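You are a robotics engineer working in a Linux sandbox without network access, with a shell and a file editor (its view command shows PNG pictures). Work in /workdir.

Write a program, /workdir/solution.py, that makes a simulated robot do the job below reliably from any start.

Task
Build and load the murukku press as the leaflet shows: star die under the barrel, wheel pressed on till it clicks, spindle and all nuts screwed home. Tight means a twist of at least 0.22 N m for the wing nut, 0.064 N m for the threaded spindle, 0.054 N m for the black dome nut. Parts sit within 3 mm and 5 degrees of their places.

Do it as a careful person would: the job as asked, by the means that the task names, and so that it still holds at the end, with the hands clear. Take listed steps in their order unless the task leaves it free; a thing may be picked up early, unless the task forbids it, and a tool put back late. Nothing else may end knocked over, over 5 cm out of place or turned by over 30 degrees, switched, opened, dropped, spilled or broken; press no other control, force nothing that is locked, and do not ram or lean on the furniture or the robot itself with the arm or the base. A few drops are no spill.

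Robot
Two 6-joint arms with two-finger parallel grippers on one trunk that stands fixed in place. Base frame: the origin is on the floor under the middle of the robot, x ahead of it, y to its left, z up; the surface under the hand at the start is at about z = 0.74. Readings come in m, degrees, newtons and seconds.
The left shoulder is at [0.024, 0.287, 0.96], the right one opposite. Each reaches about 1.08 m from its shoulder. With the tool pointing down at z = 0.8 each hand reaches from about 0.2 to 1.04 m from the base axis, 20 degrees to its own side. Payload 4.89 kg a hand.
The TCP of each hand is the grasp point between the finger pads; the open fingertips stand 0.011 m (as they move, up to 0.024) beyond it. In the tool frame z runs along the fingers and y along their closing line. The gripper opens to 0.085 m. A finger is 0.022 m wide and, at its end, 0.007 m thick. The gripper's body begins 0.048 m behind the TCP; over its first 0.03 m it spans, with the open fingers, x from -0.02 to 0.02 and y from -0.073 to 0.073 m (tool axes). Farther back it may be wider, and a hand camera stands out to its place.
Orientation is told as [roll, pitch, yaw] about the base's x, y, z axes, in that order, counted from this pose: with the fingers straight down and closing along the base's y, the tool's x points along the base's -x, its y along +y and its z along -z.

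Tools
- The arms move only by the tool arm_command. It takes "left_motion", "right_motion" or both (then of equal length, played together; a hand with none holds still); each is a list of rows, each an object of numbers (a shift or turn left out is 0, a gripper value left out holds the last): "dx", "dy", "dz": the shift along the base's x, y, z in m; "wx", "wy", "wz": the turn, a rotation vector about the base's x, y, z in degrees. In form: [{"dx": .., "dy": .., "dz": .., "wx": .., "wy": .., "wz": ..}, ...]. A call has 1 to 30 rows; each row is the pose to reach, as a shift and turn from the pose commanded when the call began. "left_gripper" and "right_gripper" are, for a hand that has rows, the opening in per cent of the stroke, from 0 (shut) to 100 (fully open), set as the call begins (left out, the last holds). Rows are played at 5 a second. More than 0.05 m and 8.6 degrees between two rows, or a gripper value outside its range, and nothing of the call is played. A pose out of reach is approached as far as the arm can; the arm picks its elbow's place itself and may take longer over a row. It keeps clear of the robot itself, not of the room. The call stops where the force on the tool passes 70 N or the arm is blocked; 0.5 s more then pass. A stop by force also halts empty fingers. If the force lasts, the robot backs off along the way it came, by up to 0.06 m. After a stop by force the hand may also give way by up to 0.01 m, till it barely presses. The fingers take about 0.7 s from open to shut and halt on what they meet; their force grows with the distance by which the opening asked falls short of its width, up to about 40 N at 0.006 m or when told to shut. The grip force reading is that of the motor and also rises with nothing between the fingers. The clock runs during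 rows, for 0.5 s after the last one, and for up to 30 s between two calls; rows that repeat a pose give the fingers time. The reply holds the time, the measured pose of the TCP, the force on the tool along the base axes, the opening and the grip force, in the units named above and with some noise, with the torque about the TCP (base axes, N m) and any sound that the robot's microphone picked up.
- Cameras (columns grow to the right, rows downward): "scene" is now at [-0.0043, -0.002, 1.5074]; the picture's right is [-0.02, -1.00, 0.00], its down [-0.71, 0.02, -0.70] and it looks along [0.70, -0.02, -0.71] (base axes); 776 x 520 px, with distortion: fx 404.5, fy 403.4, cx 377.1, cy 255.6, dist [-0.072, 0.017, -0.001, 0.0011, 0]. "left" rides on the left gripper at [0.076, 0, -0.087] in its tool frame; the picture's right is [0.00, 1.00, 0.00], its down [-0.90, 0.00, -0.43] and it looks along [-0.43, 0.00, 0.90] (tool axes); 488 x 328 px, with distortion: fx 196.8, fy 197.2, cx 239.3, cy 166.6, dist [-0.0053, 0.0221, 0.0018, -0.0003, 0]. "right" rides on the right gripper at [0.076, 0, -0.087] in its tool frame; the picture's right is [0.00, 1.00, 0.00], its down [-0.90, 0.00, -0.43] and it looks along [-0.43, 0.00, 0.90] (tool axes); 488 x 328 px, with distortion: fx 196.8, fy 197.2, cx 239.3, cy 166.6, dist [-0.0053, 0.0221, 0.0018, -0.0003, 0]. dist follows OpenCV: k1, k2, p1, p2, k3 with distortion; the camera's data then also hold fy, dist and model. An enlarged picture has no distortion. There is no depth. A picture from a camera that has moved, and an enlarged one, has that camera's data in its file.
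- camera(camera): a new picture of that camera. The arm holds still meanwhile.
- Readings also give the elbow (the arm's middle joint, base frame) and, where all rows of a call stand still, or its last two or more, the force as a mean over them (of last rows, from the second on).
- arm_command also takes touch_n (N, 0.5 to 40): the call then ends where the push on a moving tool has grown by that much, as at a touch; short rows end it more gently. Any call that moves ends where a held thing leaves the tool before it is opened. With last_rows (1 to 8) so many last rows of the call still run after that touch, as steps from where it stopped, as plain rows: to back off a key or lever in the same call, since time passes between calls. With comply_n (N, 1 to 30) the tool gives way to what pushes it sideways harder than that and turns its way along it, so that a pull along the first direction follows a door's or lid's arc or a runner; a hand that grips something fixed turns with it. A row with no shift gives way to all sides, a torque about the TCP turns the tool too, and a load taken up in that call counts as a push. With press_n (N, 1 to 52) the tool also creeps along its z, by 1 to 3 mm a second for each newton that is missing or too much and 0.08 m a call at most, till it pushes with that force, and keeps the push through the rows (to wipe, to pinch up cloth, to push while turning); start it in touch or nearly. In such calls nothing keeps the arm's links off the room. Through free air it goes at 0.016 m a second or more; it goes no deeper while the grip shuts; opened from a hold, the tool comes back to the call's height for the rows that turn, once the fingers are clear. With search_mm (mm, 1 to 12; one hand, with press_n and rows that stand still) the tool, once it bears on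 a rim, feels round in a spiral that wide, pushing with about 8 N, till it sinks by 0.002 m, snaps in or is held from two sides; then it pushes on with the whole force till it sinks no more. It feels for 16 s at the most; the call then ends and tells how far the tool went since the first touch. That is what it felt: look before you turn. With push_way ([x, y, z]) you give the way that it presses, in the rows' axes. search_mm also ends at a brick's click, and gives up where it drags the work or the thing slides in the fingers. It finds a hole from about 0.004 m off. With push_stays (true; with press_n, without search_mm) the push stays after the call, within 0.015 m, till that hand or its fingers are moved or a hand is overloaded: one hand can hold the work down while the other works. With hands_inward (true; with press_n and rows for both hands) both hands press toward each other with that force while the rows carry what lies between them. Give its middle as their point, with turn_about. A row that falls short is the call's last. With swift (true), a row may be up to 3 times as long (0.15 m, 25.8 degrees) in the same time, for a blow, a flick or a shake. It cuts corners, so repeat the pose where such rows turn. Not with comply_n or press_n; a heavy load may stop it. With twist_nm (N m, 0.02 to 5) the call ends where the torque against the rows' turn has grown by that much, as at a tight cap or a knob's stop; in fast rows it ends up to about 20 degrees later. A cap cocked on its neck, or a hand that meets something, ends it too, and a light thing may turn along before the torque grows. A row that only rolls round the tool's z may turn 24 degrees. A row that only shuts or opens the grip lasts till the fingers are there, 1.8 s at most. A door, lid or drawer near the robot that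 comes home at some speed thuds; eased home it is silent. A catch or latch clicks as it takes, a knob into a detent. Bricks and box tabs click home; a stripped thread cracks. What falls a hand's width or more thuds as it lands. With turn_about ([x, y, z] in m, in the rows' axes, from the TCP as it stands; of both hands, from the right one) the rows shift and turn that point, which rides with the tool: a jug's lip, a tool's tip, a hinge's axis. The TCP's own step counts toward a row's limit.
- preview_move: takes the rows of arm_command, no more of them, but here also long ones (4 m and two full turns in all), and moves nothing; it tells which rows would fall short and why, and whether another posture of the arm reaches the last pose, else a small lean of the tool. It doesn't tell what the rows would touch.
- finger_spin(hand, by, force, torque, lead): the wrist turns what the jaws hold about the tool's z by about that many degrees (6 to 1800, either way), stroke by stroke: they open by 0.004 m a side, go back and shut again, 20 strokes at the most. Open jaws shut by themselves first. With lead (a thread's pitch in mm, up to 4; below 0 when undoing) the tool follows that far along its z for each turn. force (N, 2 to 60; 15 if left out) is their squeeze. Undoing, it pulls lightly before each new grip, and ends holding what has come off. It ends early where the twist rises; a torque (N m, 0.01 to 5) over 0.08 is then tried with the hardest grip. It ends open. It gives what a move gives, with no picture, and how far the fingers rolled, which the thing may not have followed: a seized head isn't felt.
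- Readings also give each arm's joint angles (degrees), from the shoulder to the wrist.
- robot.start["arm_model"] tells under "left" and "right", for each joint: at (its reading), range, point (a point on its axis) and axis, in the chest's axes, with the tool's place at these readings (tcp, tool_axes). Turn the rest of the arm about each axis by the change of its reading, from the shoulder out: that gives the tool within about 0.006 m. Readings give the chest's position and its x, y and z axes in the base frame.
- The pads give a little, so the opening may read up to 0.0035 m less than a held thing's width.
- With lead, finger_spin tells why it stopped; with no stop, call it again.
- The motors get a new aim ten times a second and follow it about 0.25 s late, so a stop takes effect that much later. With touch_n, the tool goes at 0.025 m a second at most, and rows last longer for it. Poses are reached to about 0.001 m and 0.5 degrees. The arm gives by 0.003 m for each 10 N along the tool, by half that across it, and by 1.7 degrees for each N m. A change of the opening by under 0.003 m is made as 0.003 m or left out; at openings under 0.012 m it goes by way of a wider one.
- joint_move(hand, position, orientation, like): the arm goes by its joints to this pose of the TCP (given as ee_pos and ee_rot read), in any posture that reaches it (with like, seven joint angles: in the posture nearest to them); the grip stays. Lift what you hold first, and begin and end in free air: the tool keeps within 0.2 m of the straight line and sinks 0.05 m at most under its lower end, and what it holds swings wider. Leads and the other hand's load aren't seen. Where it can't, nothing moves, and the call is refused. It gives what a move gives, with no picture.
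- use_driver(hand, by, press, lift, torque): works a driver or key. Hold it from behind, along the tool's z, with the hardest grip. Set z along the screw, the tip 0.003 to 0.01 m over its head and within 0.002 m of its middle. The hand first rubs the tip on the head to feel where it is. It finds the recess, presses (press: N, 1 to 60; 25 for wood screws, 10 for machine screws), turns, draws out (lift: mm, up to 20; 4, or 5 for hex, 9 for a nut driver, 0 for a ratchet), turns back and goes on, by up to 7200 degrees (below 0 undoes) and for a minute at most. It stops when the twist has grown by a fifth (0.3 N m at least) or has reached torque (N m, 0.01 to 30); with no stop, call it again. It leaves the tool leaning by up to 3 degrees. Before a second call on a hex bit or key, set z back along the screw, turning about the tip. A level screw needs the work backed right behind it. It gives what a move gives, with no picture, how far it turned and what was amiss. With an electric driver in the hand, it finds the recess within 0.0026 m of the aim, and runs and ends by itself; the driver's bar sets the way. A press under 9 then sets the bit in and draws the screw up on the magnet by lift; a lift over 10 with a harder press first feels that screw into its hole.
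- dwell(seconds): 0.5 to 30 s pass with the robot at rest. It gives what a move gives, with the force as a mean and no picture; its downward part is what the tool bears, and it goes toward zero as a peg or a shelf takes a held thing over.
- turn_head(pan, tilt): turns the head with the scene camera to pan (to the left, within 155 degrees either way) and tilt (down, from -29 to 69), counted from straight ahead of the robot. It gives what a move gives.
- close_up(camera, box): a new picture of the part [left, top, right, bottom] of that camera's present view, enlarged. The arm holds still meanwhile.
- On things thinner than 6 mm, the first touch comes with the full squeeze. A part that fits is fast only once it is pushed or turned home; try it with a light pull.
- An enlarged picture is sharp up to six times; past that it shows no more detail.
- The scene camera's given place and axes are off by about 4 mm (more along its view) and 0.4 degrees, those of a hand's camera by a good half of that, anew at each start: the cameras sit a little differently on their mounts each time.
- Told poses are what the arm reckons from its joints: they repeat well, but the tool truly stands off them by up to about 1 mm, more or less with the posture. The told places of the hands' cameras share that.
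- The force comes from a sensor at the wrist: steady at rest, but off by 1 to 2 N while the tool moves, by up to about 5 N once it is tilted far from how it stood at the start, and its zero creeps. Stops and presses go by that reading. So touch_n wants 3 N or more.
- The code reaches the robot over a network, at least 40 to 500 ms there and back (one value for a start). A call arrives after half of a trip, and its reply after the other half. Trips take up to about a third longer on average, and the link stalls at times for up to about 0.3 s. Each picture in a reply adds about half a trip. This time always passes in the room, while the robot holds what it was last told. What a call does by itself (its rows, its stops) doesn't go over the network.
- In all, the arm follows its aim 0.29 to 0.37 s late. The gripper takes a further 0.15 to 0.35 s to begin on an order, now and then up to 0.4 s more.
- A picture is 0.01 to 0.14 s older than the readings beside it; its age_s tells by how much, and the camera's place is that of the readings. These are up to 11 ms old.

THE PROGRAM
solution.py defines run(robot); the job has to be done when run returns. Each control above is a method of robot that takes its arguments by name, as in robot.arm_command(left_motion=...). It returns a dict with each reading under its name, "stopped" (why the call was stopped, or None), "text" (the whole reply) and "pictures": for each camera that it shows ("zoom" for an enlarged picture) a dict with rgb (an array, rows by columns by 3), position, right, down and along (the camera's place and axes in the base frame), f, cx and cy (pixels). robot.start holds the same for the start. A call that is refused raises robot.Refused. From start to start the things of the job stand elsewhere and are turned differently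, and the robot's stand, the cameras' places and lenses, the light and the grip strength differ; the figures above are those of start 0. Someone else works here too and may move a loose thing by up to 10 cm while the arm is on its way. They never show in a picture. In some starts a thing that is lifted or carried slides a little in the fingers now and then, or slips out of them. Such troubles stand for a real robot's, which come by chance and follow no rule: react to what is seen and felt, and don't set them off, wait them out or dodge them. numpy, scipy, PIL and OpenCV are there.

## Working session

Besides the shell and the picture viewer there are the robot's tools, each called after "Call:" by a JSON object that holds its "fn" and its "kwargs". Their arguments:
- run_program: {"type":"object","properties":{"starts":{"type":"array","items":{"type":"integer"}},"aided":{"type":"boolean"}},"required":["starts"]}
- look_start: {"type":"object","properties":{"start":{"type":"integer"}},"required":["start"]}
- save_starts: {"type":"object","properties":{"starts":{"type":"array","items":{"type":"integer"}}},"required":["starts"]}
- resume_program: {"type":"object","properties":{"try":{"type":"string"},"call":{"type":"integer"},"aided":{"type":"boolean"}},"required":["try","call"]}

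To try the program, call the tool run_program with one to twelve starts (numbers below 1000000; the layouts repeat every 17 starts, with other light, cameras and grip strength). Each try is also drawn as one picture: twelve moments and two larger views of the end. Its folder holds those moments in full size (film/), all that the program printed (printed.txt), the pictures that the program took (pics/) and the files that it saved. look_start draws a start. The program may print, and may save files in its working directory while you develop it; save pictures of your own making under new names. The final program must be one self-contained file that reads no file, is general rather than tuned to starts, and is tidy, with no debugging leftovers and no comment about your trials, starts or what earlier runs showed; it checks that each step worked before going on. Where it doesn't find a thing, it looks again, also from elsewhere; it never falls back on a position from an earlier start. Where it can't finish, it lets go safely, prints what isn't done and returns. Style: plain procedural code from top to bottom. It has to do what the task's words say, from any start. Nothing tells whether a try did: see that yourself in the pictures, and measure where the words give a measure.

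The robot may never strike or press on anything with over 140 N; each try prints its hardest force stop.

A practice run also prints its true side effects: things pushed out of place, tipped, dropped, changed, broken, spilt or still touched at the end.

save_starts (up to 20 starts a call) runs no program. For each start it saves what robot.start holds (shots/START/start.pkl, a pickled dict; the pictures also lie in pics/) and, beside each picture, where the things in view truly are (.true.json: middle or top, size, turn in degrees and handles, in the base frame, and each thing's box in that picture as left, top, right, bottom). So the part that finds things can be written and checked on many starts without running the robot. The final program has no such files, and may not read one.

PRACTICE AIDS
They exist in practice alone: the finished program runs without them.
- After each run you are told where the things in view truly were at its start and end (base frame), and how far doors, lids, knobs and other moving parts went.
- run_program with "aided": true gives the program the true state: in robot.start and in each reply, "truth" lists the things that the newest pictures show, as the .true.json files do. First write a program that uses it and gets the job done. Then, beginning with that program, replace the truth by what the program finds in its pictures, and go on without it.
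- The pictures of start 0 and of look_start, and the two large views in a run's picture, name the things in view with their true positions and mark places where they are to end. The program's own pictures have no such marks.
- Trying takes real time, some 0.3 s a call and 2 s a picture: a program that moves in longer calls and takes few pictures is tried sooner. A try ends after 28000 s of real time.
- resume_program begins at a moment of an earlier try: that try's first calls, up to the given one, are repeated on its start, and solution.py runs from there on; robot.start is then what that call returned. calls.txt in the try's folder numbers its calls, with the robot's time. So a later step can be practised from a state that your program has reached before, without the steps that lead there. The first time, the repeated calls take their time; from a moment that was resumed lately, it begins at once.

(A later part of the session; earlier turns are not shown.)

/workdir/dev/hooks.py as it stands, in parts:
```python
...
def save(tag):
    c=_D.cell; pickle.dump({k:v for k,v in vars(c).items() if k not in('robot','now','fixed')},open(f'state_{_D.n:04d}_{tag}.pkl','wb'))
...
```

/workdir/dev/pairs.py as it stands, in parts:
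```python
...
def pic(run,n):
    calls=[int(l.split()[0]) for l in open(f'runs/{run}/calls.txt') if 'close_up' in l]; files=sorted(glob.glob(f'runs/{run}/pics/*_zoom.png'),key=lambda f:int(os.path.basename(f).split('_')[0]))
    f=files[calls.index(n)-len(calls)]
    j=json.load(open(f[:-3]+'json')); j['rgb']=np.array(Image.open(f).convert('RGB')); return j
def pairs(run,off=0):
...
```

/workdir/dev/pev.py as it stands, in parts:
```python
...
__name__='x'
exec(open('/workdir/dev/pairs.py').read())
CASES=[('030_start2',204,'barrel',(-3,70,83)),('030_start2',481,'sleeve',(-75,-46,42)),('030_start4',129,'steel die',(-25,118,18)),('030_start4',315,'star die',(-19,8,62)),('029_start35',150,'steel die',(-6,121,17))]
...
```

Call:
{"fn": "run_program", "kwargs": {"starts": [38,47,48,33,25,52]}}

```text
start 38: the program ran to its end; ended at 1504 s after 472 calls; force stops 0; side effects: none; picture: runs/044_start38/film.png
truly, at the start (base frame, m): catch pan middle [0.719, 0.428, 0.767], turned -81.0 degrees; brass star die middle [0.922, 0.29, 0.758], turned 3.0 degrees; spare steel die middle [0.729, 0.138, 0.758], turned 18.0 degrees; spare steel die middle [0.655, -0.194, 0.758], turned -131.0 degrees; brass barrel middle [0.864, 0.419, 0.783], turned 50.0 degrees; dough log middle [0.726, 0.047, 0.77], turned -68.0 degrees; piston middle [0.984, 0.005, 0.764], turned -25.0 degrees; green bridge bar middle [0.815, 0.295, 0.773], turned -90.0 degrees; pillar sleeve middle [0.915, -0.21, 0.794], turned -90.0 degrees; thick washer middle [0.835, -0.21, 0.763], turned -90.0 degrees; pillar sleeve middle [0.915, -0.265, 0.794], turned -90.0 degrees; thick washer middle [0.835, -0.265, 0.763], turned -90.0 degrees; wing nut middle [0.665, 0.053,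 0.76], turned -152.0 degrees; wing nut middle [0.677, -0.046, 0.76], turned 133.0 degrees; threaded spindle middle [0.743, -0.191, 0.765], turned 138.0 degrees; red hand wheel middle [0.757, -0.332, 0.761], turned 147.0 degrees
truly, at the end (base frame, m): catch pan middle [0.852, 0.0, 0.775], turned -90.0 degrees; brass star die middle [0.856, 0.001, 0.81], turned -176.0 degrees; spare steel die middle [0.855, 0.116, 0.766], turned 90.0 degrees; spare steel die middle [0.856, -0.116, 0.766], turned -136.0 degrees; brass barrel middle [0.856, 0.001, 0.838], turned 50.0 degrees; dough log middle [0.855, 0.002, 0.825], turned -78.0 degrees; piston middle [0.856, 0.001, 0.861], turned -21.0 degrees; green bridge bar middle [0.855, 0.0, 0.899], turned -90.0 degrees; pillar sleeve middle [0.856, 0.058, 0.846], turned -89.0 degrees; thick washer middle [0.835, -0.21, 0.763], turned -90.0 degrees; pillar sleeve middle [0.855, -0.058, 0.846], turned -92.0 degrees; thick washer middle [0.835, -0.265, 0.763], turned -90.0 degrees; wing nut middle [0.665, 0.053, 0.76], turned -152.0 degrees; wing nut middle [0.677, -0.047, 0.76], turned 122.0 degrees; threaded spindle middle [0.742, -0.192, 0.765], turned -136.0 degrees; red hand wheel middle [0.757, -0.332, 0.761], turned 147.0 degrees
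STOP bridge there is no place to look from

start 47: the program ran to its end; ended at 1294 s after 428 calls; force stops 0; side effects: murukku dough broken; picture: runs/044_start47/film.png
truly, at the start (base frame, m): catch pan middle [0.657, 0.427, 0.767], turned -96.0 degrees; brass star die middle [0.59, 0.202, 0.758], turned 30.0 degrees; spare steel die middle [0.572, 0.018, 0.757], turned 47.0 degrees; spare steel die middle [0.653, -0.309, 0.758], turned -173.0 degrees; brass barrel middle [0.866, 0.331, 0.783], turned -178.0 degrees; dough log middle [0.708, 0.306, 0.77], turned -151.0 degrees; piston middle [0.665, 0.092, 0.77], turned 140.0 degrees; green bridge bar middle [0.765, 0.345, 0.773], turned -90.0 degrees; pillar sleeve middle [0.865, -0.16, 0.794], turned -90.0 degrees; thick washer middle [0.785, -0.16, 0.763], turned -90.0 degrees; pillar sleeve middle [0.865, -0.215, 0.794], turned -90.0 degrees; thick washer middle [0.785, -0.215, 0.763], turned -90.0 degrees; wing nut middle [0.568, -0.378, 0.748], turned 115.0 degrees; wing nut middle [0.641, -0.207, 0.76], turned 175.0 degrees; threaded spindle middle [0.904, -0.302, 0.763], turned -117.0 degrees; red hand wheel middle [0.765, -0.387, 0.759], turned -125.0 degrees
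truly, at the end (base frame, m): catch pan middle [0.802, 0.049, 0.775], turned -90.0 degrees; brass star die middle [0.805, 0.05, 0.81], turned 32.0 degrees; spare steel die middle [0.806, 0.166, 0.766], turned 90.0 degrees; spare steel die middle [0.806, -0.066, 0.766], turned -165.0 degrees; brass barrel middle [0.805, 0.05, 0.838], turned -179.0 degrees; dough log middle [0.805, 0.052, 0.825], turned -160.0 degrees; piston middle [0.804, 0.05, 0.861], turned 140.0 degrees; green bridge bar middle [0.805, 0.05, 0.899], turned -90.0 degrees; pillar sleeve middle [0.805, 0.108, 0.846], turned -95.0 degrees; thick washer middle [0.785, -0.16, 0.763], turned -90.0 degrees; pillar sleeve middle [0.806, -0.008, 0.846], turned -86.0 degrees; thick washer middle [0.785, -0.215, 0.763], turned -90.0 degrees; wing nut middle [0.568, -0.378, 0.748], turned 115.0 degrees; wing nut middle [0.641, -0.207, 0.76], turned 175.0 degrees; threaded spindle middle [0.94, -0.329, 0.755], turned 131.0 degrees; red hand wheel middle [0.765, -0.387, 0.759], turned -126.0 degrees
STOP bridge the bridge isn't to be found

start 48: the program ran to its end; ended at 1968 s after 680 calls; force stops 0; side effects: murukku dough broken; picture: runs/044_start48/film.png
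truly, at the start (base frame, m): catch pan middle [0.576, -0.031, 0.767], turned -140.0 degrees; brass star die middle [0.527, 0.301, 0.758], turned -65.0 degrees; spare steel die middle [0.586, -0.233, 0.758], turned -147.0 degrees; spare steel die middle [0.56, -0.459, 0.758], turned -32.0 degrees; brass barrel middle [0.788, 0.193, 0.783], turned -60.0 degrees; dough log middle [0.645, 0.139, 0.77], turned -19.0 degrees; piston middle [0.606, 0.302, 0.77], turned 150.0 degrees; green bridge bar middle [0.715, 0.195, 0.773], turned -90.0 degrees; pillar sleeve middle [0.815, -0.31, 0.794], turned -90.0 degrees; thick washer middle [0.735, -0.31, 0.763], turned -90.0 degrees; pillar sleeve middle [0.815, -0.365, 0.794], turned -90.0 degrees; thick washer middle [0.735, -0.365, 0.763], turned -90.0 degrees; wing nut middle [0.534, -0.142, 0.76], turned -120.0 degrees; wing nut middle [0.658, -0.154, 0.76], turned 116.0 degrees; threaded spindle middle [0.773, -0.405, 0.763], turned -109.0 degrees; red hand wheel middle [0.535, -0.34, 0.761], turned -164.0 degrees
truly, at the end (base frame, m): catch pan middle [0.752, -0.101, 0.775], turned -90.0 degrees; brass star die middle [0.755, -0.099, 0.81], turned -65.0 degrees; spare steel die middle [0.756, 0.016, 0.766], turned -90.0 degrees; spare steel die middle [0.755, -0.215, 0.766], turned -34.0 degrees; brass barrel middle [0.755, -0.099, 0.838], turned -59.0 degrees; dough log middle [0.755, -0.099, 0.825], turned -22.0 degrees; piston middle [0.754, -0.099, 0.861], turned 149.0 degrees; green bridge bar middle [0.755, -0.1, 0.899], turned -91.0 degrees; pillar sleeve middle [0.756, -0.042, 0.846], turned -88.0 degrees; thick washer middle [0.756, -0.042, 0.901], turned -93.0 degrees; pillar sleeve middle [0.755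, -0.158, 0.846], turned -88.0 degrees; thick washer middle [0.755, -0.157, 0.901], turned -58.0 degrees; wing nut middle [0.755, -0.157, 0.912], turned -35.0 degrees; wing nut middle [0.755, -0.041, 0.912], turned -33.0 degrees; threaded spindle middle [0.755, -0.1, 0.928], turned -119.0 degrees; red hand wheel middle [0.755, -0.1, 0.961], turned -165.0 degrees
DONE

start 33: the program ran to its end; ended at 1538 s after 565 calls; force stops 0; side effects: none; picture: runs/044_start33/film.png
truly, at the start (base frame, m): catch pan middle [0.652, 0.391, 0.767], turned -174.0 degrees; brass star die middle [0.699, 0.031, 0.758], turned -85.0 degrees; spare steel die middle [0.674, 0.199, 0.758], turned 71.0 degrees; spare steel die middle [0.972, -0.391, 0.756], turned 66.0 degrees; brass barrel middle [0.903, 0.291, 0.783], turned -60.0 degrees; dough log middle [0.904, 0.429, 0.77], turned 171.0 degrees; piston middle [0.822, 0.418, 0.77], turned 58.0 degrees; green bridge bar middle [0.815, 0.295, 0.773], turned -90.0 degrees; pillar sleeve middle [0.915, -0.21, 0.794], turned -90.0 degrees; thick washer middle [0.835, -0.21, 0.763], turned -90.0 degrees; pillar sleeve middle [0.915, -0.265, 0.794], turned -90.0 degrees; thick washer middle [0.835, -0.265, 0.763], turned -90.0 degrees; wing nut middle [0.961, -0.05, 0.76], turned -172.0 degrees; wing nut middle [0.638, -0.268, 0.76], turned -89.0 degrees; threaded spindle middle [0.717, -0.423, 0.758], turned -1.0 degrees; red hand wheel middle [0.734, -0.283, 0.761], turned -33.0 degrees
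truly, at the end (base frame, m): catch pan middle [0.852, 0.0, 0.775], turned -90.0 degrees; brass star die middle [0.856, 0.001, 0.81], turned -86.0 degrees; spare steel die middle [0.854, 0.116, 0.766], turned 91.0 degrees; spare steel die middle [0.855, -0.115, 0.766], turned 112.0 degrees; brass barrel middle [0.856, 0.001, 0.838], turned -34.0 degrees; dough log middle [0.858, 0.002, 0.825], turned 172.0 degrees; piston middle [0.856, 0.001, 0.861], turned 36.0 degrees; green bridge bar middle [0.856, 0.0, 0.899], turned -90.0 degrees; pillar sleeve middle [0.855, 0.059, 0.846], turned -95.0 degrees; thick washer middle [0.855, 0.117, 0.764], turned 61.0 degrees; pillar sleeve middle [0.855, -0.057, 0.846], turned -93.0 degrees; thick washer middle [0.855, 0.058, 0.901], turned -90.0 degrees; wing nut middle [0.961, -0.05, 0.76], turned -172.0 degrees; wing nut middle [0.638, -0.268, 0.76], turned -89.0 degrees; threaded spindle middle [0.717, -0.423, 0.758], turned -1.0 degrees; red hand wheel middle [0.734, -0.283, 0.761], turned -33.0 degrees
STOP washer the washer isn't to be found

start 25: the program ran to its end; ended at 1573 s after 628 calls; force stops 0; side effects: none; picture: runs/044_start25/film.png
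truly, at the start (base frame, m): catch pan middle [0.531, 0.462, 0.767], turned 68.0 degrees; brass star die middle [0.659, 0.484, 0.757], turned 71.0 degrees; spare steel die middle [0.568, -0.003, 0.758], turned 78.0 degrees; spare steel die middle [0.484, -0.096, 0.758], turned 19.0 degrees; brass barrel middle [0.78, 0.403, 0.783], turned 106.0 degrees; dough log middle [0.603, 0.245, 0.77], turned 15.0 degrees; piston middle [0.478, 0.151, 0.77], turned 157.0 degrees; green bridge bar middle [0.665, 0.345, 0.773], turned -90.0 degrees; pillar sleeve middle [0.765, -0.16, 0.794], turned -90.0 degrees; thick washer middle [0.685, -0.16, 0.763], turned -90.0 degrees; pillar sleeve middle [0.765, -0.215, 0.794], turned -90.0 degrees; thick washer middle [0.685, -0.215, 0.763], turned -90.0 degrees; wing nut middle [0.815, -0.059, 0.76], turned 68.0 degrees; wing nut middle [0.542, -0.262, 0.76], turned -26.0 degrees; threaded spindle middle [0.797, -0.274, 0.763], turned -169.0 degrees; red hand wheel middle [0.645, -0.315, 0.761], turned -90.0 degrees
truly, at the end (base frame, m): catch pan middle [0.701, 0.05, 0.775], turned -89.0 degrees; brass star die middle [0.706, 0.05, 0.81], turned 89.0 degrees; spare steel die middle [0.705, 0.165, 0.766], turned 90.0 degrees; spare steel die middle [0.704, -0.066, 0.766], turned 20.0 degrees; brass barrel middle [0.706, 0.05, 0.838], turned 106.0 degrees; dough log middle [0.708, 0.05, 0.825], turned 10.0 degrees; piston middle [0.707, 0.05, 0.861], turned 159.0 degrees; green bridge bar middle [0.705, 0.05, 0.899], turned -90.0 degrees; pillar sleeve middle [0.706, 0.108, 0.846], turned -88.0 degrees; thick washer middle [0.705, 0.108, 0.901], turned -92.0 degrees; pillar sleeve middle [0.705, -0.009, 0.846], turned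 -88.0 degrees; thick washer middle [0.705, -0.008, 0.901], turned -86.0 degrees; wing nut middle [0.705, -0.008, 0.912], turned -23.0 degrees; wing nut middle [0.705, 0.108, 0.912], turned 107.0 degrees; threaded spindle middle [0.705, 0.05, 0.928], turned -17.0 degrees; red hand wheel middle [0.705, 0.05, 0.961], turned -90.0 degrees
DONE

start 52: the program ran to its end; ended at 1790 s after 648 calls; force stops 0; side effects: none; picture: runs/044_start52/film.png
truly, at the start (base frame, m): catch pan middle [0.688, 0.488, 0.766], turned -94.0 degrees; brass star die middle [0.653, 0.02, 0.758], turned -73.0 degrees; spare steel die middle [0.749, 0.275, 0.758], turned 8.0 degrees; spare steel die middle [0.719, -0.393, 0.754], turned 90.0 degrees; brass barrel middle [0.928, 0.533, 0.764], turned 173.0 degrees; dough log middle [0.758, 0.112, 0.77], turned -177.0 degrees; piston middle [0.666, 0.195, 0.77], turned 13.0 degrees; green bridge bar middle [0.815, 0.345, 0.773], turned -90.0 degrees; pillar sleeve middle [0.915, -0.16, 0.794], turned -90.0 degrees; thick washer middle [0.835, -0.16, 0.763], turned -90.0 degrees; pillar sleeve middle [0.915, -0.215, 0.794], turned -90.0 degrees; thick washer middle [0.835, -0.215, 0.763], turned -90.0 degrees; wing nut middle [0.904, -0.261, 0.76], turned -22.0 degrees; wing nut middle [0.687, -0.138, 0.76], turned -161.0 degrees; threaded spindle middle [0.819, -0.271, 0.763], turned -38.0 degrees; red hand wheel middle [0.829, -0.388, 0.759], turned 167.0 degrees
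truly, at the end (base frame, m): catch pan middle [0.851, 0.048, 0.775], turned -91.0 degrees; brass star die middle [0.855, 0.048, 0.81], turned -73.0 degrees; spare steel die middle [0.855, 0.165, 0.766], turned 89.0 degrees; spare steel die middle [0.854, -0.066, 0.766], turned 115.0 degrees; brass barrel middle [0.855, 0.048, 0.838], turned 90.0 degrees; dough log middle [0.856, 0.047, 0.825], turned -171.0 degrees; piston middle [0.856, 0.047, 0.861], turned 16.0 degrees; green bridge bar middle [0.855, 0.049, 0.899], turned -90.0 degrees; pillar sleeve middle [0.855, 0.107, 0.846], turned -94.0 degrees; thick washer middle [0.855, 0.106, 0.901], turned -99.0 degrees; pillar sleeve middle [0.855, -0.009, 0.846], turned -88.0 degrees; thick washer middle [0.854, -0.009, 0.901], turned -106.0 degrees; wing nut middle [0.854, -0.009, 0.912], turned 154.0 degrees; wing nut middle [0.855, 0.107, 0.912], turned -62.0 degrees; threaded spindle middle [0.855, 0.049, 0.928], turned -114.0 degrees; red hand wheel middle [0.855, 0.049, 0.961], turned -121.0 degrees
DONE
```

```bash
cd /workdir; for r in 38 47; do echo "#### $r"; W=170 dev/lg 044_start$r '===== bridge' | grep -v -E 'fit_tumbled' | head -24; done
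```

```text
#### 38
[370|1006s] ===== bridge
[375|1018s] locate inspect bridge [-39.8 294.8 10.1] tilt 0.6 dir -178 yaw -0 share 0.86 moved 10.0mm 0.7deg 3.1s
[375|1018s] plan left 0.75 [-40.1 299.8 35.8] tilt 165.0 dir -88 yaw 90 -> [ 0. 5. 161.7] tilt 165.0 dir -90 yaw 90
[377|1027s] locate pick bridge [-40.2 295.2 10.1] tilt 0.6 dir -178 yaw -0 share 0.87 moved 0.6mm 0.0deg 0.2s
[378|1027s] > arm l 12 {'touch_n': 5} [-40.3 300.1 35.4] [ 0.6 -15.1 -90.4] F [-1.4 -0.6 0.6] T [ 0.12 -0.16 0.05] w 43.7 0.0 
[379|1031s] > arm l 1 {'gripper': 0.0} [-40.3 300.2 35.5] [ 0.6 -15.1 -90.4] F [-0.9 0.2 0.5] T [ 0.06 -0.1 0.04] w 30.0 28.9 
[383|1040s] slid 2.4 0.82 0.56
[383|1040s] TROUBLE the bridge has slid in the fingers 
[384|1040s] > arm l 1 {'gripper': 43.08} [ -0.4 4.9 220. ] [ 0.4 -15.1 -90.3] F [-1.8 -0.9 1. ] T [ 0.18 -0.2 0.05] w 36.7 0.0 
[389|1052s] locate inspect bridge [-10.4 0.1 24. ] tilt 179.9 dir 174 yaw -0 share 0.77 moved 26.0mm 180.0deg 3.6s
[406|1138s] locate inspect bridge [ 86.4 -20.8 21.8] tilt 179.7 dir -130 yaw -0 share 0.26 moved 23.7mm 179.7deg 4.6s
[416|1198s] press [ 4. -60. 66.] tilt 0.1 dir -6 yaw -0
[420|1204s] locate inspect bridge [ -1.4 -63.1 -2. ] tilt 0.3 dir -61 yaw 17 share 0.30 moved 6.4mm 0.2deg 4.9s
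[420|1204s] press [ 4. 56. 70.] tilt 0.1 dir -6 yaw -0
[424|1240s] locate inspect bridge [ 6.1 66.6 21. ] tilt 179.8 dir 152 yaw 174 share 0.37 moved 23.7mm 179.8deg 4.0s
[424|1240s] press [16. -8. 2.] tilt 0.1 dir -6 yaw -0
[428|1276s] locate inspect bridge [21.9 3.1 73.9] tilt 90.3 dir -126 yaw -36 share 0.30 moved 75.0mm 90.4deg 2.6s
[466|1431s] locate inspect bridge [141.5 -9.2 60.1] tilt 113.8 dir -0 yaw 90 share 0.12 moved 73.5mm 113.7deg 4.9s
[470|1466s] locate inspect bridge [188.2 10.8 8.6] tilt 179.8 dir -168 yaw 91 share 0.07 moved 21.2mm 179.9deg 2.8s
[470|1466s] TROUBLE there is no place to look from 
[470|1466s] TROUBLE there is no place to look from 
[470|1466s] TROUBLE there is no place to look from 
[470|1466s] TROUBLE there is no place to look from 
[470|1466s] TROUBLE there is no place to look from 
#### 47
[330|833s] ===== bridge
[335|846s] locate inspect bridge [-39. 295. 10.2] tilt 1.1 dir 179 yaw 0 share 0.82 moved 9.4mm 1.1deg 3.0s
[335|846s] plan left 0.04 [-39.4 295. 36.6] tilt 178.9 dir -1 yaw 90 -> [ 0. 0. 162.4] tilt 180.0 dir 100 yaw 90
[337|854s] locate pick bridge [-39. 295.1 10.2] tilt 1.1 dir 179 yaw -0 share 0.81 moved 0.1mm 0.0deg 0.1s
[338|854s] > arm l 12 {'touch_n': 5} [-40.8 295.2 35.9] [ 1.3 -0.2 -89.8] F [ 0.6 -0.2 0.1] T [0.04 0.08 0.02] w 43.1 0.1 
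[339|858s] > arm l 1 {'gripper': 0.0} [-40.8 295.1 35.9] [ 1.3 -0.2 -89.8] F [ 0.7 -0.3 0.3] T [0.01 0.06 0.04] w 29.9 41.7 
[343|867s] slid 2.0 0.74 0.52
[343|867s] TROUBLE the bridge has slid in the fingers 
[344|867s] > arm l 1 {'gripper': 43.08} [ -0.1 0. 221.6] [ 0. -0.3 -89.7] F [ 0.4 0. -0.2] T [0.01 0.07 0.01] w 36.3 0.1 
[349|878s] locate inspect bridge [ 0.8 -21.9 70.8] tilt 90.2 dir 92 yaw -178 share 0.49 moved 74.1mm 90.4deg 2.5s
[366|962s] locate inspect bridge [ 87.4 -21. 23.8] tilt 179.8 dir 143 yaw -0 share 0.26 moved 25.6mm 179.9deg 3.1s
[376|1020s] press [ -0. -52. 74.] tilt 0.2 dir -68 yaw -0
[380|1026s] locate inspect bridge [ -7.7 -62.1 0.9] tilt 0.5 dir 83 yaw -1 share 0.39 moved 12.9mm 0.6deg 2.4s
[380|1026s] press [ 4. 52. 6.] tilt 0.2 dir -68 yaw -0
[385|1071s] locate inspect bridge [ 5.1 60.5 1. ] tilt 0.9 dir 84 yaw -0 share 0.35 moved 8.6mm 1.0deg 2.8s
[385|1071s] press [-8. 60. 90.] tilt 0.2 dir -68 yaw -0
[389|1105s] locate inspect bridge [-2.4 66.5 20.2] tilt 179.8 dir 54 yaw 12 share 0.43 moved 21.7mm 179.8deg 2.3s
[426|1256s] locate inspect bridge [141.3 24.4 60.6] tilt 115.4 dir 0 yaw 90 share 0.16 moved 73.6mm 115.4deg 4.9s
[426|1256s] TROUBLE the bridge isn't to be found 
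```

```bash
cd /workdir && for r in 47 48; do echo "#### $r"; W=190 dev/lg 044_start$r '===== dough' | grep -v -E 'fit_tumbled' | sed '/===== sleeve/,$d' | head -40; done
```

```text
#### 47
[177|464s] ===== dough
[181|469s] locate inspect dough [-96.1 256.5 0.6] tilt 0.4 dir -117 yaw -0 share 0.88 moved 0.7mm 0.3deg 2.1s
[181|469s] locate inspect dough [-96.2 256.4 0.6] tilt 0.2 dir -69 yaw -0 share 0.88 moved 0.2mm 0.0deg 0.2s
[181|469s] plan left 0.43 [-96.1 256.3 43.1] tilt 179.8 dir 111 yaw 165 -> [-0.1 -0.4 97.4] tilt 180.0 dir 100 yaw 165
[183|477s] locate pick dough [-96.1 256.5 0.7] tilt 0.1 dir -74 yaw -0 share 0.89 moved 0.1mm 0.0deg 0.2s
[184|477s] > arm l 12 {'touch_n': 5} [-97. 256.5 42. ] [ -0.1 0.1 -14.9] F [0.5 0.2 0.3] T [-0.01 0.09 0.02] w 52.4 0.0 
[185|481s] > arm l 1 {'gripper': 40.848} [-97.1 256.5 42.2] [ -0.1 0.1 -14.9] F [0.2 0.3 1. ] T [-0.04 0.06 0.02] w 35.2 2.3 
[186|483s] > dwe r 0 {'seconds': 0.5} [-385. -599.6 367.2] [ 0.1 -0.2 0.1] F [-0.6 0.4 -0.2] T [-0.06 -0.06 0.02] w 85.1 0.0 
[187|483s] > dwe r 0 {'seconds': 0.5} [-385. -599.6 367.2] [ 0.1 -0.2 0.1] F [-0.2 0.2 0. ] T [-0.03 -0.01 0.02] w 85.1 0.0 
[188|483s] > dwe r 0 {'seconds': 0.5} [-385. -599.6 367.1] [ 0.1 -0.2 0.1] F [-0.5 0.3 0.1] T [-0.04 -0.05 0.02] w 85.1 0.0 
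[189|483s] > dwe r 0 {'seconds': 0.5} [-385. -599.6 367.2] [ 0.1 -0.2 0.1] F [-0.3 0. 0. ] T [ 0. -0.03 0.02] w 85.1 0.1 
[190|483s] > dwe r 0 {'seconds': 0.5} [-385. -599.6 367.2] [ 0.1 -0.2 0.1] F [-0.3 0.1 -0.1] T [-0.01 -0.03 0.02] w 85.1 0.0 
[191|483s] > dwe r 0 {'seconds': 0.5} [-385. -599.6 367.2] [ 0.1 -0.2 0.1] F [-0.2 0.2 0. ] T [-0.03 -0.01 0.02] w 85.1 0.1 
[196|502s] slid 2.1 0.48 0.27
[196|502s] TROUBLE the dough has slid in the fingers 
[198|508s] > arm l 11 {'touch_n': 4} [-169.5 -0.9 44.3] [ -0.1 0.1 -14.9] F [ 0.6 0.1 -0.4] T [-0.01 0.09 0. ] w 34.8 2.3 stopped in row 11 (left hand): TOUCH
[199|511s] > arm l 2 {'touch_n': 4} [-169.8 -0.7 41.3] [ 0. 0.1 -14.9] F [0.6 0.9 1.7] T [-0.04 0.09 0.01] w 35.2 1.8 
[200|512s] > arm l 1 {'gripper': 53.325} [-170.1 -1. 40.3] [ -0.1 0.1 -14.9] F [0.5 0. 0.3] T [0.01 0.08 0.01] w 46.0 0.1 
[205|520s] locate inspect dough [-169.6 -0.4 -0.2] tilt 0.3 dir -126 yaw -0 share 0.91 moved 0.7mm 0.3deg 3.8s
[205|520s] locate inspect dough [-169.7 -0.4 -0.1] tilt 0.2 dir -69 yaw -0 share 0.91 moved 0.3mm 0.0deg 0.3s
[205|520s] plan left 0.43 [-169.7 -0.6 42.4] tilt 179.8 dir 111 yaw 165 -> [-0.1 -0.4 97.4] tilt 180.0 dir 100 yaw 165
[207|531s] locate pick dough [-169.6 -0.5 0. ] tilt 0.1 dir -75 yaw -0 share 0.85 moved 0.1mm 0.0deg 0.1s
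[208|531s] > arm l 12 {'touch_n': 5} [-169.5 -1.1 41.4] [ -0.1 0.1 -15. ] F [ 0.2 0.4 -0.1] T [-0.05 0.04 0.01] w 52.8 0.1 
[209|535s] > arm l 1 {'gripper': 40.848} [-169.4 -1.4 42.4] [ -0.1 0.1 -15. ] F [ 0.2 0.5 -0.1] T [-0.06 0.05 0.01] w 34.1 0.0 stopped in row 1 (left hand): the held thing left the tool
[209|537s] TROUBLE the fingers don't hold the dough 
[210|537s] > arm l 1 {'gripper': 53.325} [-169.4 -1.4 42.2] [ -0.1 0.1 -15. ] F [ 0.1 0.6 -0.1] T [-0.07 0.03 0. ] w 45.1 0.2 
[215|545s] locate inspect dough [-169.6 0.6 -0.1] tilt 0.7 dir 9 yaw -0 share 0.47 moved 1.2mm 0.6deg 2.2s
[215|545s] locate inspect dough [-169.4 0.8 0. ] tilt 0.2 dir -68 yaw -0 share 0.44 moved 0.2mm 0.0deg 0.2s
[215|545s] plan left 0.43 [-169.4 0.7 42.5] tilt 179.8 dir 112 yaw 135 -> [-0.1 -0.4 97.4] tilt 180.0 dir 100 yaw 135
[217|556s] locate pick dough [-170.4 -2.1 0.1] tilt 0.1 dir -61 yaw -0 share 0.40 moved 3.1mm 0.0deg 0.1s
[218|556s] > arm l 12 {'touch_n': 5} [-170. -2.6 42. ] [ -0.2 -0.2 -45. ] F [ 0. -0.1 0.5] T [0.02 0.03 0.02] w 52.4 0.1 
[219|560s] > arm l 1 {'gripper': 40.848} [-170.1 -2.8 42.2] [ 0. 0.1 -45. ] F [0.1 0.3 0.6] T [-0.02 0.06 0.01] w 34.8 0.9 
[220|562s] > dwe r 0 {'seconds': 0.5} [-385. -599.6 367.2] [ 0.1 -0.2 0.1] F [-0.4 0.2 0.1] T [-0.04 -0.03 0.01] w 85.1 0.0 
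[221|562s] > dwe r 0 {'seconds': 0.5} [-385. -599.6 367.1] [ 0.1 -0.2 0.1] F [-0.3 0.4 0.2] T [-0.06 -0.01 0.01] w 85.1 0.0 
[222|562s] > dwe r 0 {'seconds': 0.5} [-385. -599.6 367.2] [ 0.1 -0.2 0.1] F [-0.4 0.1 0. ] T [-0.01 -0.03 0.01] w 85.1 0.0 
[223|562s] > dwe r 0 {'seconds': 0.5} [-385. -599.6 367.1] [ 0.1 -0.2 0.1] F [-0.2 0.4 0.3] T [-0.07 0. 0.02] w 85.1 0.1 
[224|562s] > dwe r 0 {'seconds': 0.5} [-385. -599.6 367.2] [ 0.1 -0.2 0.1] F [-0.5 0.3 0.1] T [-0.05 -0.05 0.02] w 85.1 0.0 
[225|562s] > dwe r 0 {'seconds': 0.5} [-385. -599.6 367.2] [ 0.1 -0.2 0.1] F [-0.4 0.3 0.1] T [-0.05 -0.02 0.02] w 85.1 0.1 
[225|562s] TROUBLE the grip on the dough is too slack 
[226|562s] > arm l 1 {'gripper': 53.325} [-170.1 -2.8 42.2] [ 0. 0.1 -45. ] F [0.4 0. 0.6] T [0. 0.06 0.01] w 45.5 0.1 
#### 48
[167|476s] ===== dough
[172|490s] locate inspect dough [-109.2 240. 0.4] tilt 0.1 dir -168 yaw -0 share 0.95 moved 1.3mm 0.3deg 1.9s
[172|490s] locate inspect dough [-109.2 240. 0.3] tilt 0.2 dir -57 yaw -0 share 0.94 moved 0.6mm 0.0deg 0.2s
[172|490s] plan right 0.43 [-109.2 239.9 43. ] tilt 179.8 dir 123 yaw -135 -> [ 0.6 0.2 97.4] tilt 180.0 dir -166 yaw -135
[175|510s] locate pick dough [-109.4 239.5 0.6] tilt 0.2 dir -70 yaw -0 share 0.86 moved 0.5mm 0.0deg 0.1s
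[176|510s] > arm r 12 {'touch_n': 5} [-110. 238.9 42.4] [ 0.1 0.1 45.1] F [-0.7 -0.9 1. ] T [ 0.14 -0.12 0.02] w 53.2 0.1 
[177|514s] > arm r 1 {'gripper': 40.848} [-110.1 238.9 42.1] [ 0.1 0. 45.1] F [-0.3 -0.9 1.1] T [ 0.14 -0.07 0.01] w 35.2 0.0 stopped in row 1 (right hand): the held thing left the tool
[177|517s] TROUBLE the fingers don't hold the dough 
[178|517s] > arm r 1 {'gripper': 53.325} [-110.1 238.9 42.1] [ 0.1 0. 45.1] F [-0.4 -0.5 0.4] T [ 0.07 -0.08 0.02] w 45.2 0.0 
[184|534s] locate inspect dough [-107.9 238.3 0.7] tilt 1.2 dir 32 yaw -0 share 0.50 moved 2.0mm 1.2deg 4.0s
[184|534s] locate inspect dough [-107.5 238.5 0.7] tilt 0.2 dir -57 yaw -0 share 0.51 moved 0.2mm 0.0deg 0.2s
[184|534s] plan left 0.43 [-107.4 238.4 43.2] tilt 179.8 dir 123 yaw 165 -> [ 0.6 0.2 97.4] tilt 180.0 dir -166 yaw 165
[186|545s] locate pick dough [-107.1 238.8 0.8] tilt 0.2 dir -48 yaw -0 share 0.39 moved 0.5mm 0.0deg 0.2s
[187|545s] > arm l 12 {'touch_n': 5} [-108.1 238.2 41.8] [ 0.1 -0.1 -15.1] F [ 0. -0.5 0.4] T [ 0.06 -0.02 -0.02] w 52.4 0.1 
[188|549s] > arm l 1 {'gripper': 40.848} [-108. 238.2 42.2] [ 0.1 -0.1 -15.1] F [ 0.4 -0.2 0.6] T [ 0.04 0.03 -0.02] w 34.8 1.6 
[189|551s] > dwe r 0 {'seconds': 0.5} [-336. -449.8 367.4] [-0.1 0.1 0.1] F [-0.1 -0.2 0. ] T [ 0.05 -0.03 0.01] w 45.2 0.0 
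[190|551s] > dwe r 0 {'seconds': 0.5} [-336. -449.8 367.4] [-0.1 0.1 0.1] F [ 0.4 -0.3 0.3] T [0.05 0.05 0.02] w 45.2 0.1 
[191|551s] > dwe r 0 {'seconds': 0.5} [-336. -449.8 367.4] [-0.1 0.1 0.1] F [ 0. -0.4 0.2] T [ 0.07 -0.02 0.02] w 45.2 0.2 
[192|551s] > dwe r 0 {'seconds': 0.5} [-336. -449.9 367.4] [-0.1 0.1 0.1] F [ 0. -0.3 0.2] T [ 0.05 -0.01 0.01] w 45.2 0.0 
[193|551s] > dwe r 0 {'seconds': 0.5} [-336. -449.8 367.4] [-0.1 0.1 0.1] F [ 0.1 -0.3 0.4] T [0.06 0. 0.01] w 45.2 0.1 
[194|551s] > dwe r 0 {'seconds': 0.5} [-336. -449.9 367.4] [-0.1 0.1 0.1] F [ 0. -0.5 0. ] T [ 0.08 -0.01 0.01] w 45.2 0.1 
[198|571s] slid 0.0 0.75 0.75
[198|571s] base off [ 0.05 0.16 -0.15]
[199|571s] > arm l 7 {'touch_n': 12} [ 0.5 1.1 165.5] [ -0.2 -0.5 -14.7] F [ 0.1 -0.2 -0.2] T [ 0.02 0. -0.01] w 34.8 2.0 
[200|575s] > arm l 6 {'touch_n': 4} [ 0.7 0.8 152. ] [ -0.2 -0.5 -14.7] F [ 0.4 -0.9 -0.4] T [0.11 0.04 0. ] w 34.8 1.4 
[201|577s] > arm l 4 {'touch_n': 8} [ 0.6 0.9 142.9] [ -0.2 -0.5 -14.7] F [ 0.4 -1. -0.5] T [0.13 0.03 0.01] w 34.8 1.5 
[202|579s] > arm l 1 {'gripper': 53.325} [ 0.5 0.9 143. ] [ -0.2 -0.5 -14.7] F [ 0.3 -0.9 0.1] T [0.12 0.02 0.01] w 45.6 0.0 
[208|596s] locate seated dough [-2. 0.8 56.3] tilt 1.7 dir 171 yaw 0 share 0.50 moved 2.9mm 1.7deg 0.2s
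[208|596s] seated? dough share 0.50 colour 0.01 brass 0.17 [-3.11 0.66 1.25] 1.8
[208|596s] ===== piston
[213|609s] locate inspect piston [-147.7 403.1 0.8] tilt 0.1 dir 102 yaw -0 share 0.75 moved 1.0mm 0.3deg 1.8s
[213|609s] locate inspect piston [-147.7 403.2 0.7] tilt 0.2 dir -57 yaw -0 share 0.74 moved 0.7mm 0.0deg 0.2s
[213|609s] plan left 0.23 [-147.6 403. 52.7] tilt 179.8 dir 123 yaw 150 -> [ 0.7 0.1 142.6] tilt 180.0 dir -166 yaw 150
[215|616s] locate pick piston [-147.3 402.9 1.1] tilt 0.2 dir -45 yaw -0 share 0.75 moved 0.5mm 0.1deg 0.1s
[216|616s] > arm l 12 {'touch_n': 5} [-148.8 402.8 50.7] [ 0. 0.1 -30.3] F [ 0.4 -0.7 0.1] T [0.1 0.06 0.01] w 32.0 0.0 
[217|621s] > arm l 1 {'gripper': 0.0} [-148.8 402.8 50.8] [ 0. 0.1 -30.3] F [ 0.2 -0.6 0.4] T [0.07 0.05 0. ] w 18.0 38.8 
[221|631s] slid 0.0 0.93 0.93
[221|631s] base off [ 0.21 0.01 -0.13]
[222|631s] > arm l 7 {'touch_n': 12} [ 0.8 0.3 174.7] [ -0.1 0. -29.8] F [ 0.2 -0.8 -0.5] T [ 0.08 0. -0.01] w 18.0 39.3 
[223|635s] > arm l 6 {'touch_n': 4} [ 0.8 0.5 161.3] [ -0.1 0. -29.8] F [ 0.4 -0.5 -0.2] T [ 0.07 0.03 -0.02] w 18.0 38.9 
```

```bash
cd /workdir && cat dev/m4.py; for r in 035_start21 036_start21 037_start21 038_start21 039_start21 040_start23 041_start21 042_start23; do echo "## $r $(wc -l < runs/$r/log.txt)"; cat runs/$r/printed.txt | head -c 700; done
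```

```text
W=32.5
def dev_main(cell):
    global HANDS
    rng=np.random.default_rng(2); d=find(cell,'dough')
    if FIRST>100:
        plan=plan_away(cell,d); pick(cell,plan); set_down(cell); d=find(cell,'dough')
    h='left'
    def go(w,rows=1):
        play(cell,h,[cell.aim[h]]*rows,w*MM); return f"{width_of(cell,h)/MM:.1f}/{cell.now[h+'_grasp_force']}"+('!' if cell.now['stopped'] else '')
    T=moved_to(turn(Z,-15)@DOWN,d.pose[:3,3]+42.4*MM*Z); travel(cell,h,T@shift(z=-BACK_OFF),53*MM); U=rng.uniform; out=[]; op=[]
    for i in range(30):
        slide(cell,h,T@turn(Z,U(-20,20))@shift(0,U(-1.5,1.5)*MM,U(-1,1)*MM))
        r=go(W); out.append(r)
        if cell.now[h+'_grasp_force']<1: break
        op.append(go(53)[:4])
    print(h,*out); print(*op[:12]); go(53); slide(cell,h,shift(z=0.035)@T)
--
17-Plan: set-down regrasp (no hand-over); spindle via wooden tube; own strokes for screwing.
18:Dough: squeeze 6.5 mm -> 3.5..6 N, springs back. Pan: thin grip (tab 8 thick), released 8 mm short, pushed home. Things sometimes leave the fingers ~35-45 mm after lift (start 0 too).
19-In-hand single view is depth-ambiguous: use differential (reference picture at grip) only.
20-Chained resumes (resume of a resumed try at a later call) can diverge: resume only from fresh runs, check truth at end. Nut rests on stud with its bottom at z=157.
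21-Wing nut pitch ~1.25 (5.8 turns), engages with 5 N press + turn. Sim runs ~1 real s per sim s with 3 in parallel.
--
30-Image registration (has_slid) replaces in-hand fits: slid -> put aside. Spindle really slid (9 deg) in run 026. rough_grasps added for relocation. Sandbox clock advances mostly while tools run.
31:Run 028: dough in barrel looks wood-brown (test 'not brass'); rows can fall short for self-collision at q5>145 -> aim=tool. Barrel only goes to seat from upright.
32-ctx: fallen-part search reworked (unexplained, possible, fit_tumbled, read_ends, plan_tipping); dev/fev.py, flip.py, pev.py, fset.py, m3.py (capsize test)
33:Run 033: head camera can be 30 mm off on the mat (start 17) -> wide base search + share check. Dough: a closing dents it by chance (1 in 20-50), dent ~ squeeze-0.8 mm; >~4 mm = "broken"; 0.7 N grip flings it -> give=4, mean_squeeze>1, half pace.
## 035_start21 136
(53, 42, 38.5, 35) 52.8/0.1 42.0/0.0 38.0/0.5 34.0/3.3
(53, 42, 38.5, 35) 52.8/0.0 42.0/0.1 38.4/1.0 35.2/0.4!
(53, 42, 38.5, 35) 52.8/0.1 42.0/0.0 38.0/0.0 34.8/0.1!
(53, 42, 38.5, 35) 52.8/0.1 42.0/0.1 38.0/0.1 35.2/0.8
(53, 42, 38.5, 35) 52.4/0.1 41.2/0.0 38.4/0.2 35.6/0.6
(53, 42, 38.5, 35) 52.4/0.0 41.6/0.1 38.4/0.0 34.8/0.8
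(53, 42, 38.5, 35) 52.8/0.0 41.6/0.1 37.6/0.0 35.2/1.0
(53, 42, 38.5, 35) 52.0/0.1 41.2/0.1 38.0/0.0 35.6/1.2
(53, 40, 34.5) 52.4/0.0 39.2/0.0 34.8/0.1!
(53, 40, 34.5) 52.8/0.0 39.6/0.1 35.2/1.2
(53, 40, 34.5) 52.8/0.0 40.0/0.1 34.4/0.1
(53, 40, 34.5) 52.4/0.2 39.2/0.0 34.4/0.4
(53, 40, 34.5) 52.4/0.1 39.6/0.1 34.8/0.7
(53, 40, 34.5) 52.8/0.0 39.6/0.0 35.2/0.4
(53, ## 036_start21 80
32.0/5.1/1.2 31.6/6.0/0.9 33.6/3.7/1.3 33.2/2.9/0.4 33.2/2.5/1.0 33.2/3.5/1.0 33.2/3.3/0.8 33.2/2.8/0.8 33.2/2.9/0.4 33.2/3.2/0.3 33.2/3.3/0.3 33.2/3.7/0.4 33.2/2.8/0.5 33.2/3.4/0.5 33.2/3.1/0.6 33.2/3.3/0.7 33.2/3.2/-0.1 33.2/3.4/0.2 33.2/2.8/1.3 33.2/3.1/-0.2 33.2/3.1/-0.3 33.2/2.9/-0.4 33.2/3.4/0.2 33.2/3.1/-0.1 33.2/3.5/-0.2 33.2/3.3/0.3 33.2/3.5/0.0 33.2/3.5/0.0 33.2/3.5/0.2 33.2/3.4/-0.3 33.2/3.4/-0.3 33.2/3.1/-0.7 33.2/2.8/-0.3 33.2/2.9/0.2 33.2/3.0/0.1 33.2/3.7/-0.6 33.2/3.3/0.3 33.2/3.7/0.0 33.2/3.2/0.7 33.2/2.7/0.8
## 037_start21 2
yaw 33.2/0.3!
0.47286498801026866 0 0 0
## 038_start21 153
yaw 36.4/0.8 36.8/1.2 35.6/2.0 35.6/1.3 36.0/1.4 36.4/1.5 36.0/1.0 36.4/1.4 36.4/1.4 35.6/1.6 41.6/2.6! 36.4/0.7 36.0/1.5 36.0/1.8 36.0/1.7 36.4/1.4 36.8/1.4 36.0/1.7 36.4/1.7 36.8/1.2 36.0/1.1 36.4/1.4 35.6/1.8 35.6/2.0 35.6/1.5
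y 36.0/1.2 36.4/2.1 35.6/1.5 36.0/1.3 36.4/1.4 36.0/0.5 36.4/1.4 36.4/1.6 35.2/1.3 36.8/0.8 35.6/1.9 36.0/1.4 36.0/0.0! 36.4/0.3 36.8/0.9 36.8/0.6 36.0/0.5 36.4/0.3 36.8/0.6 36.8/0.4 36.0/0.9 36.4/0.9 36.8/0.5 36.8/0.6 36.8/0.0
tilt 36.4/0.9 36.4/0.8 36.4/0.5 36.4/0.1! 36.4/0.8 36.4/0.0 36.8/0.7 36.8/0.3 36.8/0.9 36.4/0.9 36.4/0.7 36.4/0.0 36.4/0.6 36.8/0.5 36.8/0.2 36.0/0.4 36.0/0.0 36.4/0.7 36.4/0.0 36.4/0.6 36.4/0.9 36.8/0.3 36.8/0.2 36.8/0.1 36.0/0.5
36.0/0.1
No## 039_start21 12
37.5 37.2/0.6 37.2/0.7 37.2/0.8 37.2/0.4 None 37.2/1.2 None 36.8/0.0
37 36.8/0.1 36.8/0.1 36.8/0.1 36.8/0.1 None 36.8/0.1 36.5 36.0/0.0 36.0/0.0 36.0/0.1 36.0/0.0 None 36.0/0.1 34.8/0.0
34.8/0.0 34.8/0.0
## 040_start23 143
left 33.7/3.5 33.3/3.3 33.3/4.1 33.7/3.3! 33.7/3.6 33.3/3.7 33.7/3.6 33.3/2.8 33.3/3.6 33.3/3.5 34.0/3.6! 33.7/3.4 33.3/3.4 33.3/3.6 32.6/8.9 33.7/3.7 33.7/3.8 33.3/3.0 33.3/3.8 33.7/3.4 33.7/3.7 33.3/3.8 33.3/3.3 33.7/3.4 33.3/3.7 33.3/3.7 33.3/3.4 33.7/3.9 33.7/3.5 33.7/4.0 33.7/3.7 33.3/3.9 33.7/3.4! 33.7/3.1 33.3/3.2 34.0/3.7! 33.7/2.8 33.3/3.6 33.7/3.9 33.3/3.8 34.0/3.4! 33.7/3.6 33.7/3.0 33.3/3.6 33.7/3.9 33.7/2.9! 33.3/3.8 33.3/3.4 34.0/3.2! 33.7/3.1 33.7/3.6 33.7/3.7 33.3/3.5 34.0/3.5! 33.7/3.3 33.7/4.4 33.7/3.8 33.3/3.7 33.3/3.7 33.7/3.7 33.7/3.4 33.7/3.7 33.7/3.7 33.3/3.5 33.7/3.4! 33.3/3.5 33.7/3.5 33.3/3.5 33.3/3.6 34.0/3.7!
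## 041_start21 26
left 33.6/3.5 34.0/4.6 32.0/6.0 33.6/3.6 33.6/2.6 33.6/3.4 33.6/3.5 33.6/2.9 33.6/3.3 33.6/3.1 34.0/3.4 33.2/0.3!
52.4 52.8 52.4 52.4 52.4 52.4 52.4 52.4 52.4 52.4 52.4
## 042_start23 49
left 33.3/3.5 33.3/3.4 33.7/3.1! 33.7/3.5 33.3/3.0 33.7/2.4 33.3/2.6 33.3/3.9 33.3/3.9 33.7/3.0! 33.7/3.7 33.3/4.2 33.3/4.2 33.3/3.8 33.7/3.1 33.7/3.7 33.7/3.9 33.3/3.6 32.6/1.0 35.2/0.0!
52.9 52.9 52.5 52.2 52.9 52.5 52.2 52.9 52.9 52.5 52.2 52.2
```

```bash
cd /workdir && cat dev/pairs.py | head -20; ls runs/044_start48/pics | awk -F_ '$1>=170 && $1<=200' | grep png | tr '\n' ' '; echo; ls runs/044_start47/pics | awk -F_ '$1>=180 && $1<=220' | grep png| tr '\n' ' '; sed -n 174,179p runs/044_start48/calls.txt | cut -c1-200
```

```text
exec(open('/workdir/dev/lib.py').read())
import re,os
from PIL import Image
def pic(run,n):
    calls=[int(l.split()[0]) for l in open(f'runs/{run}/calls.txt') if 'close_up' in l]; files=sorted(glob.glob(f'runs/{run}/pics/*_zoom.png'),key=lambda f:int(os.path.basename(f).split('_')[0]))
    f=files[calls.index(n)-len(calls)]
    j=json.load(open(f[:-3]+'json')); j['rgb']=np.array(Image.open(f).convert('RGB')); return j
def pairs(run,off=0):
    st=sorted(glob.glob(f'runs/{run}/state_*.pkl'))[0]; c=SimpleNamespace(**pickle.load(open(st,'rb'))); last=None; hand='left'; w=0
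    for l in open(f'runs/{run}/log.txt'):
        m=re.search(r'> arm ([lr]) .* w ([\d.]+)',l)
        if m: hand={'l':'left','r':'right'}[m[1]]; w=float(m[2])*MM
        m=re.match(r'\[(\d+)\|.*locate in_fingers (.*?) \[(.*?)\] tilt (\S+) dir (\S+) yaw (\S+)',l)
        if m:
            n=int(m[1])+off; name=m[2].replace('die','steel die') if m[2]=='die' else m[2]
            p=np.array(m[3].split(),float); tilt,d,yaw=map(float,m.groups()[3:6])
            z=(turn(Z,d)@turn(Y,tilt))[:3,2]; h=turn(Z,yaw)[:3,0]; side=np.cross(Z,h); x=unit(np.cross(side,z)); x*=np.sign(x@h)
            T=shift(*p*MM); T[:3,:3]=np.c_[x,np.cross(z,x),z]
            v=make_view(pic(run,n),c.lens[hand]); tool=v['eye']@inverse(CAMERA@c.lens[hand]); v['blocks']=gripper_blocks(tool,w)
            prev=last; last=(name,v,c.base@T,tool,n)
172_zoom.png 174_zoom.png 178_zoom.png 180_zoom.png 182_zoom.png 185_zoom.png 189_zoom.png 197_zoom.png 199_zoom.png 
184_zoom.png 186_zoom.png 190_zoom.png 192_zoom.png 194_zoom.png 197_zoom.png 201_zoom.png 207_zoom.png 209_zoom.png 211_zoom.png 213_zoom.png 216_zoom.png 174 509.5 s arm_command
175 510.2 s close_up
176 514.1 s arm_command
177 516.6 s arm_command
178 518.7 s arm_command
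179 520.9 s arm_command
```

```bash
cd /workdir && cat > dev/x3.py <<'E'
exec(open('/workdir/dev/pairs.py').read().split('def pairs')[0])
def ups(run,lo,hi): return [int(l.split()[0]) for l in open(f'runs/{run}/calls.txt') if 'close_up' in l and lo<=int(l.split()[0])<=hi]
ims=[]
for run,lo,hi in (('044_start48',172,198),('044_start47',183,215)):
    ns=ups(run,lo,hi); print(ns)
    for n in ns:
        im=cv2.resize(pic(run,n)['rgb'],(400,268)); cv2.putText(im,f'{run[-2:]}:{n}',(5,20),0,0.6,(255,255,0),2); ims.append(im)
while len(ims)%4: ims.append(ims[0]*0)
Image.fromarray(np.vstack([np.hstack(ims[i:i+4]) for i in range(0,len(ims),4)])).save('v/m.png')
E
python3 dev/x3.py
```

```text
[172, 175, 182, 184, 186, 195, 198]
[183, 192, 196, 203, 205, 207, 213, 215]
```

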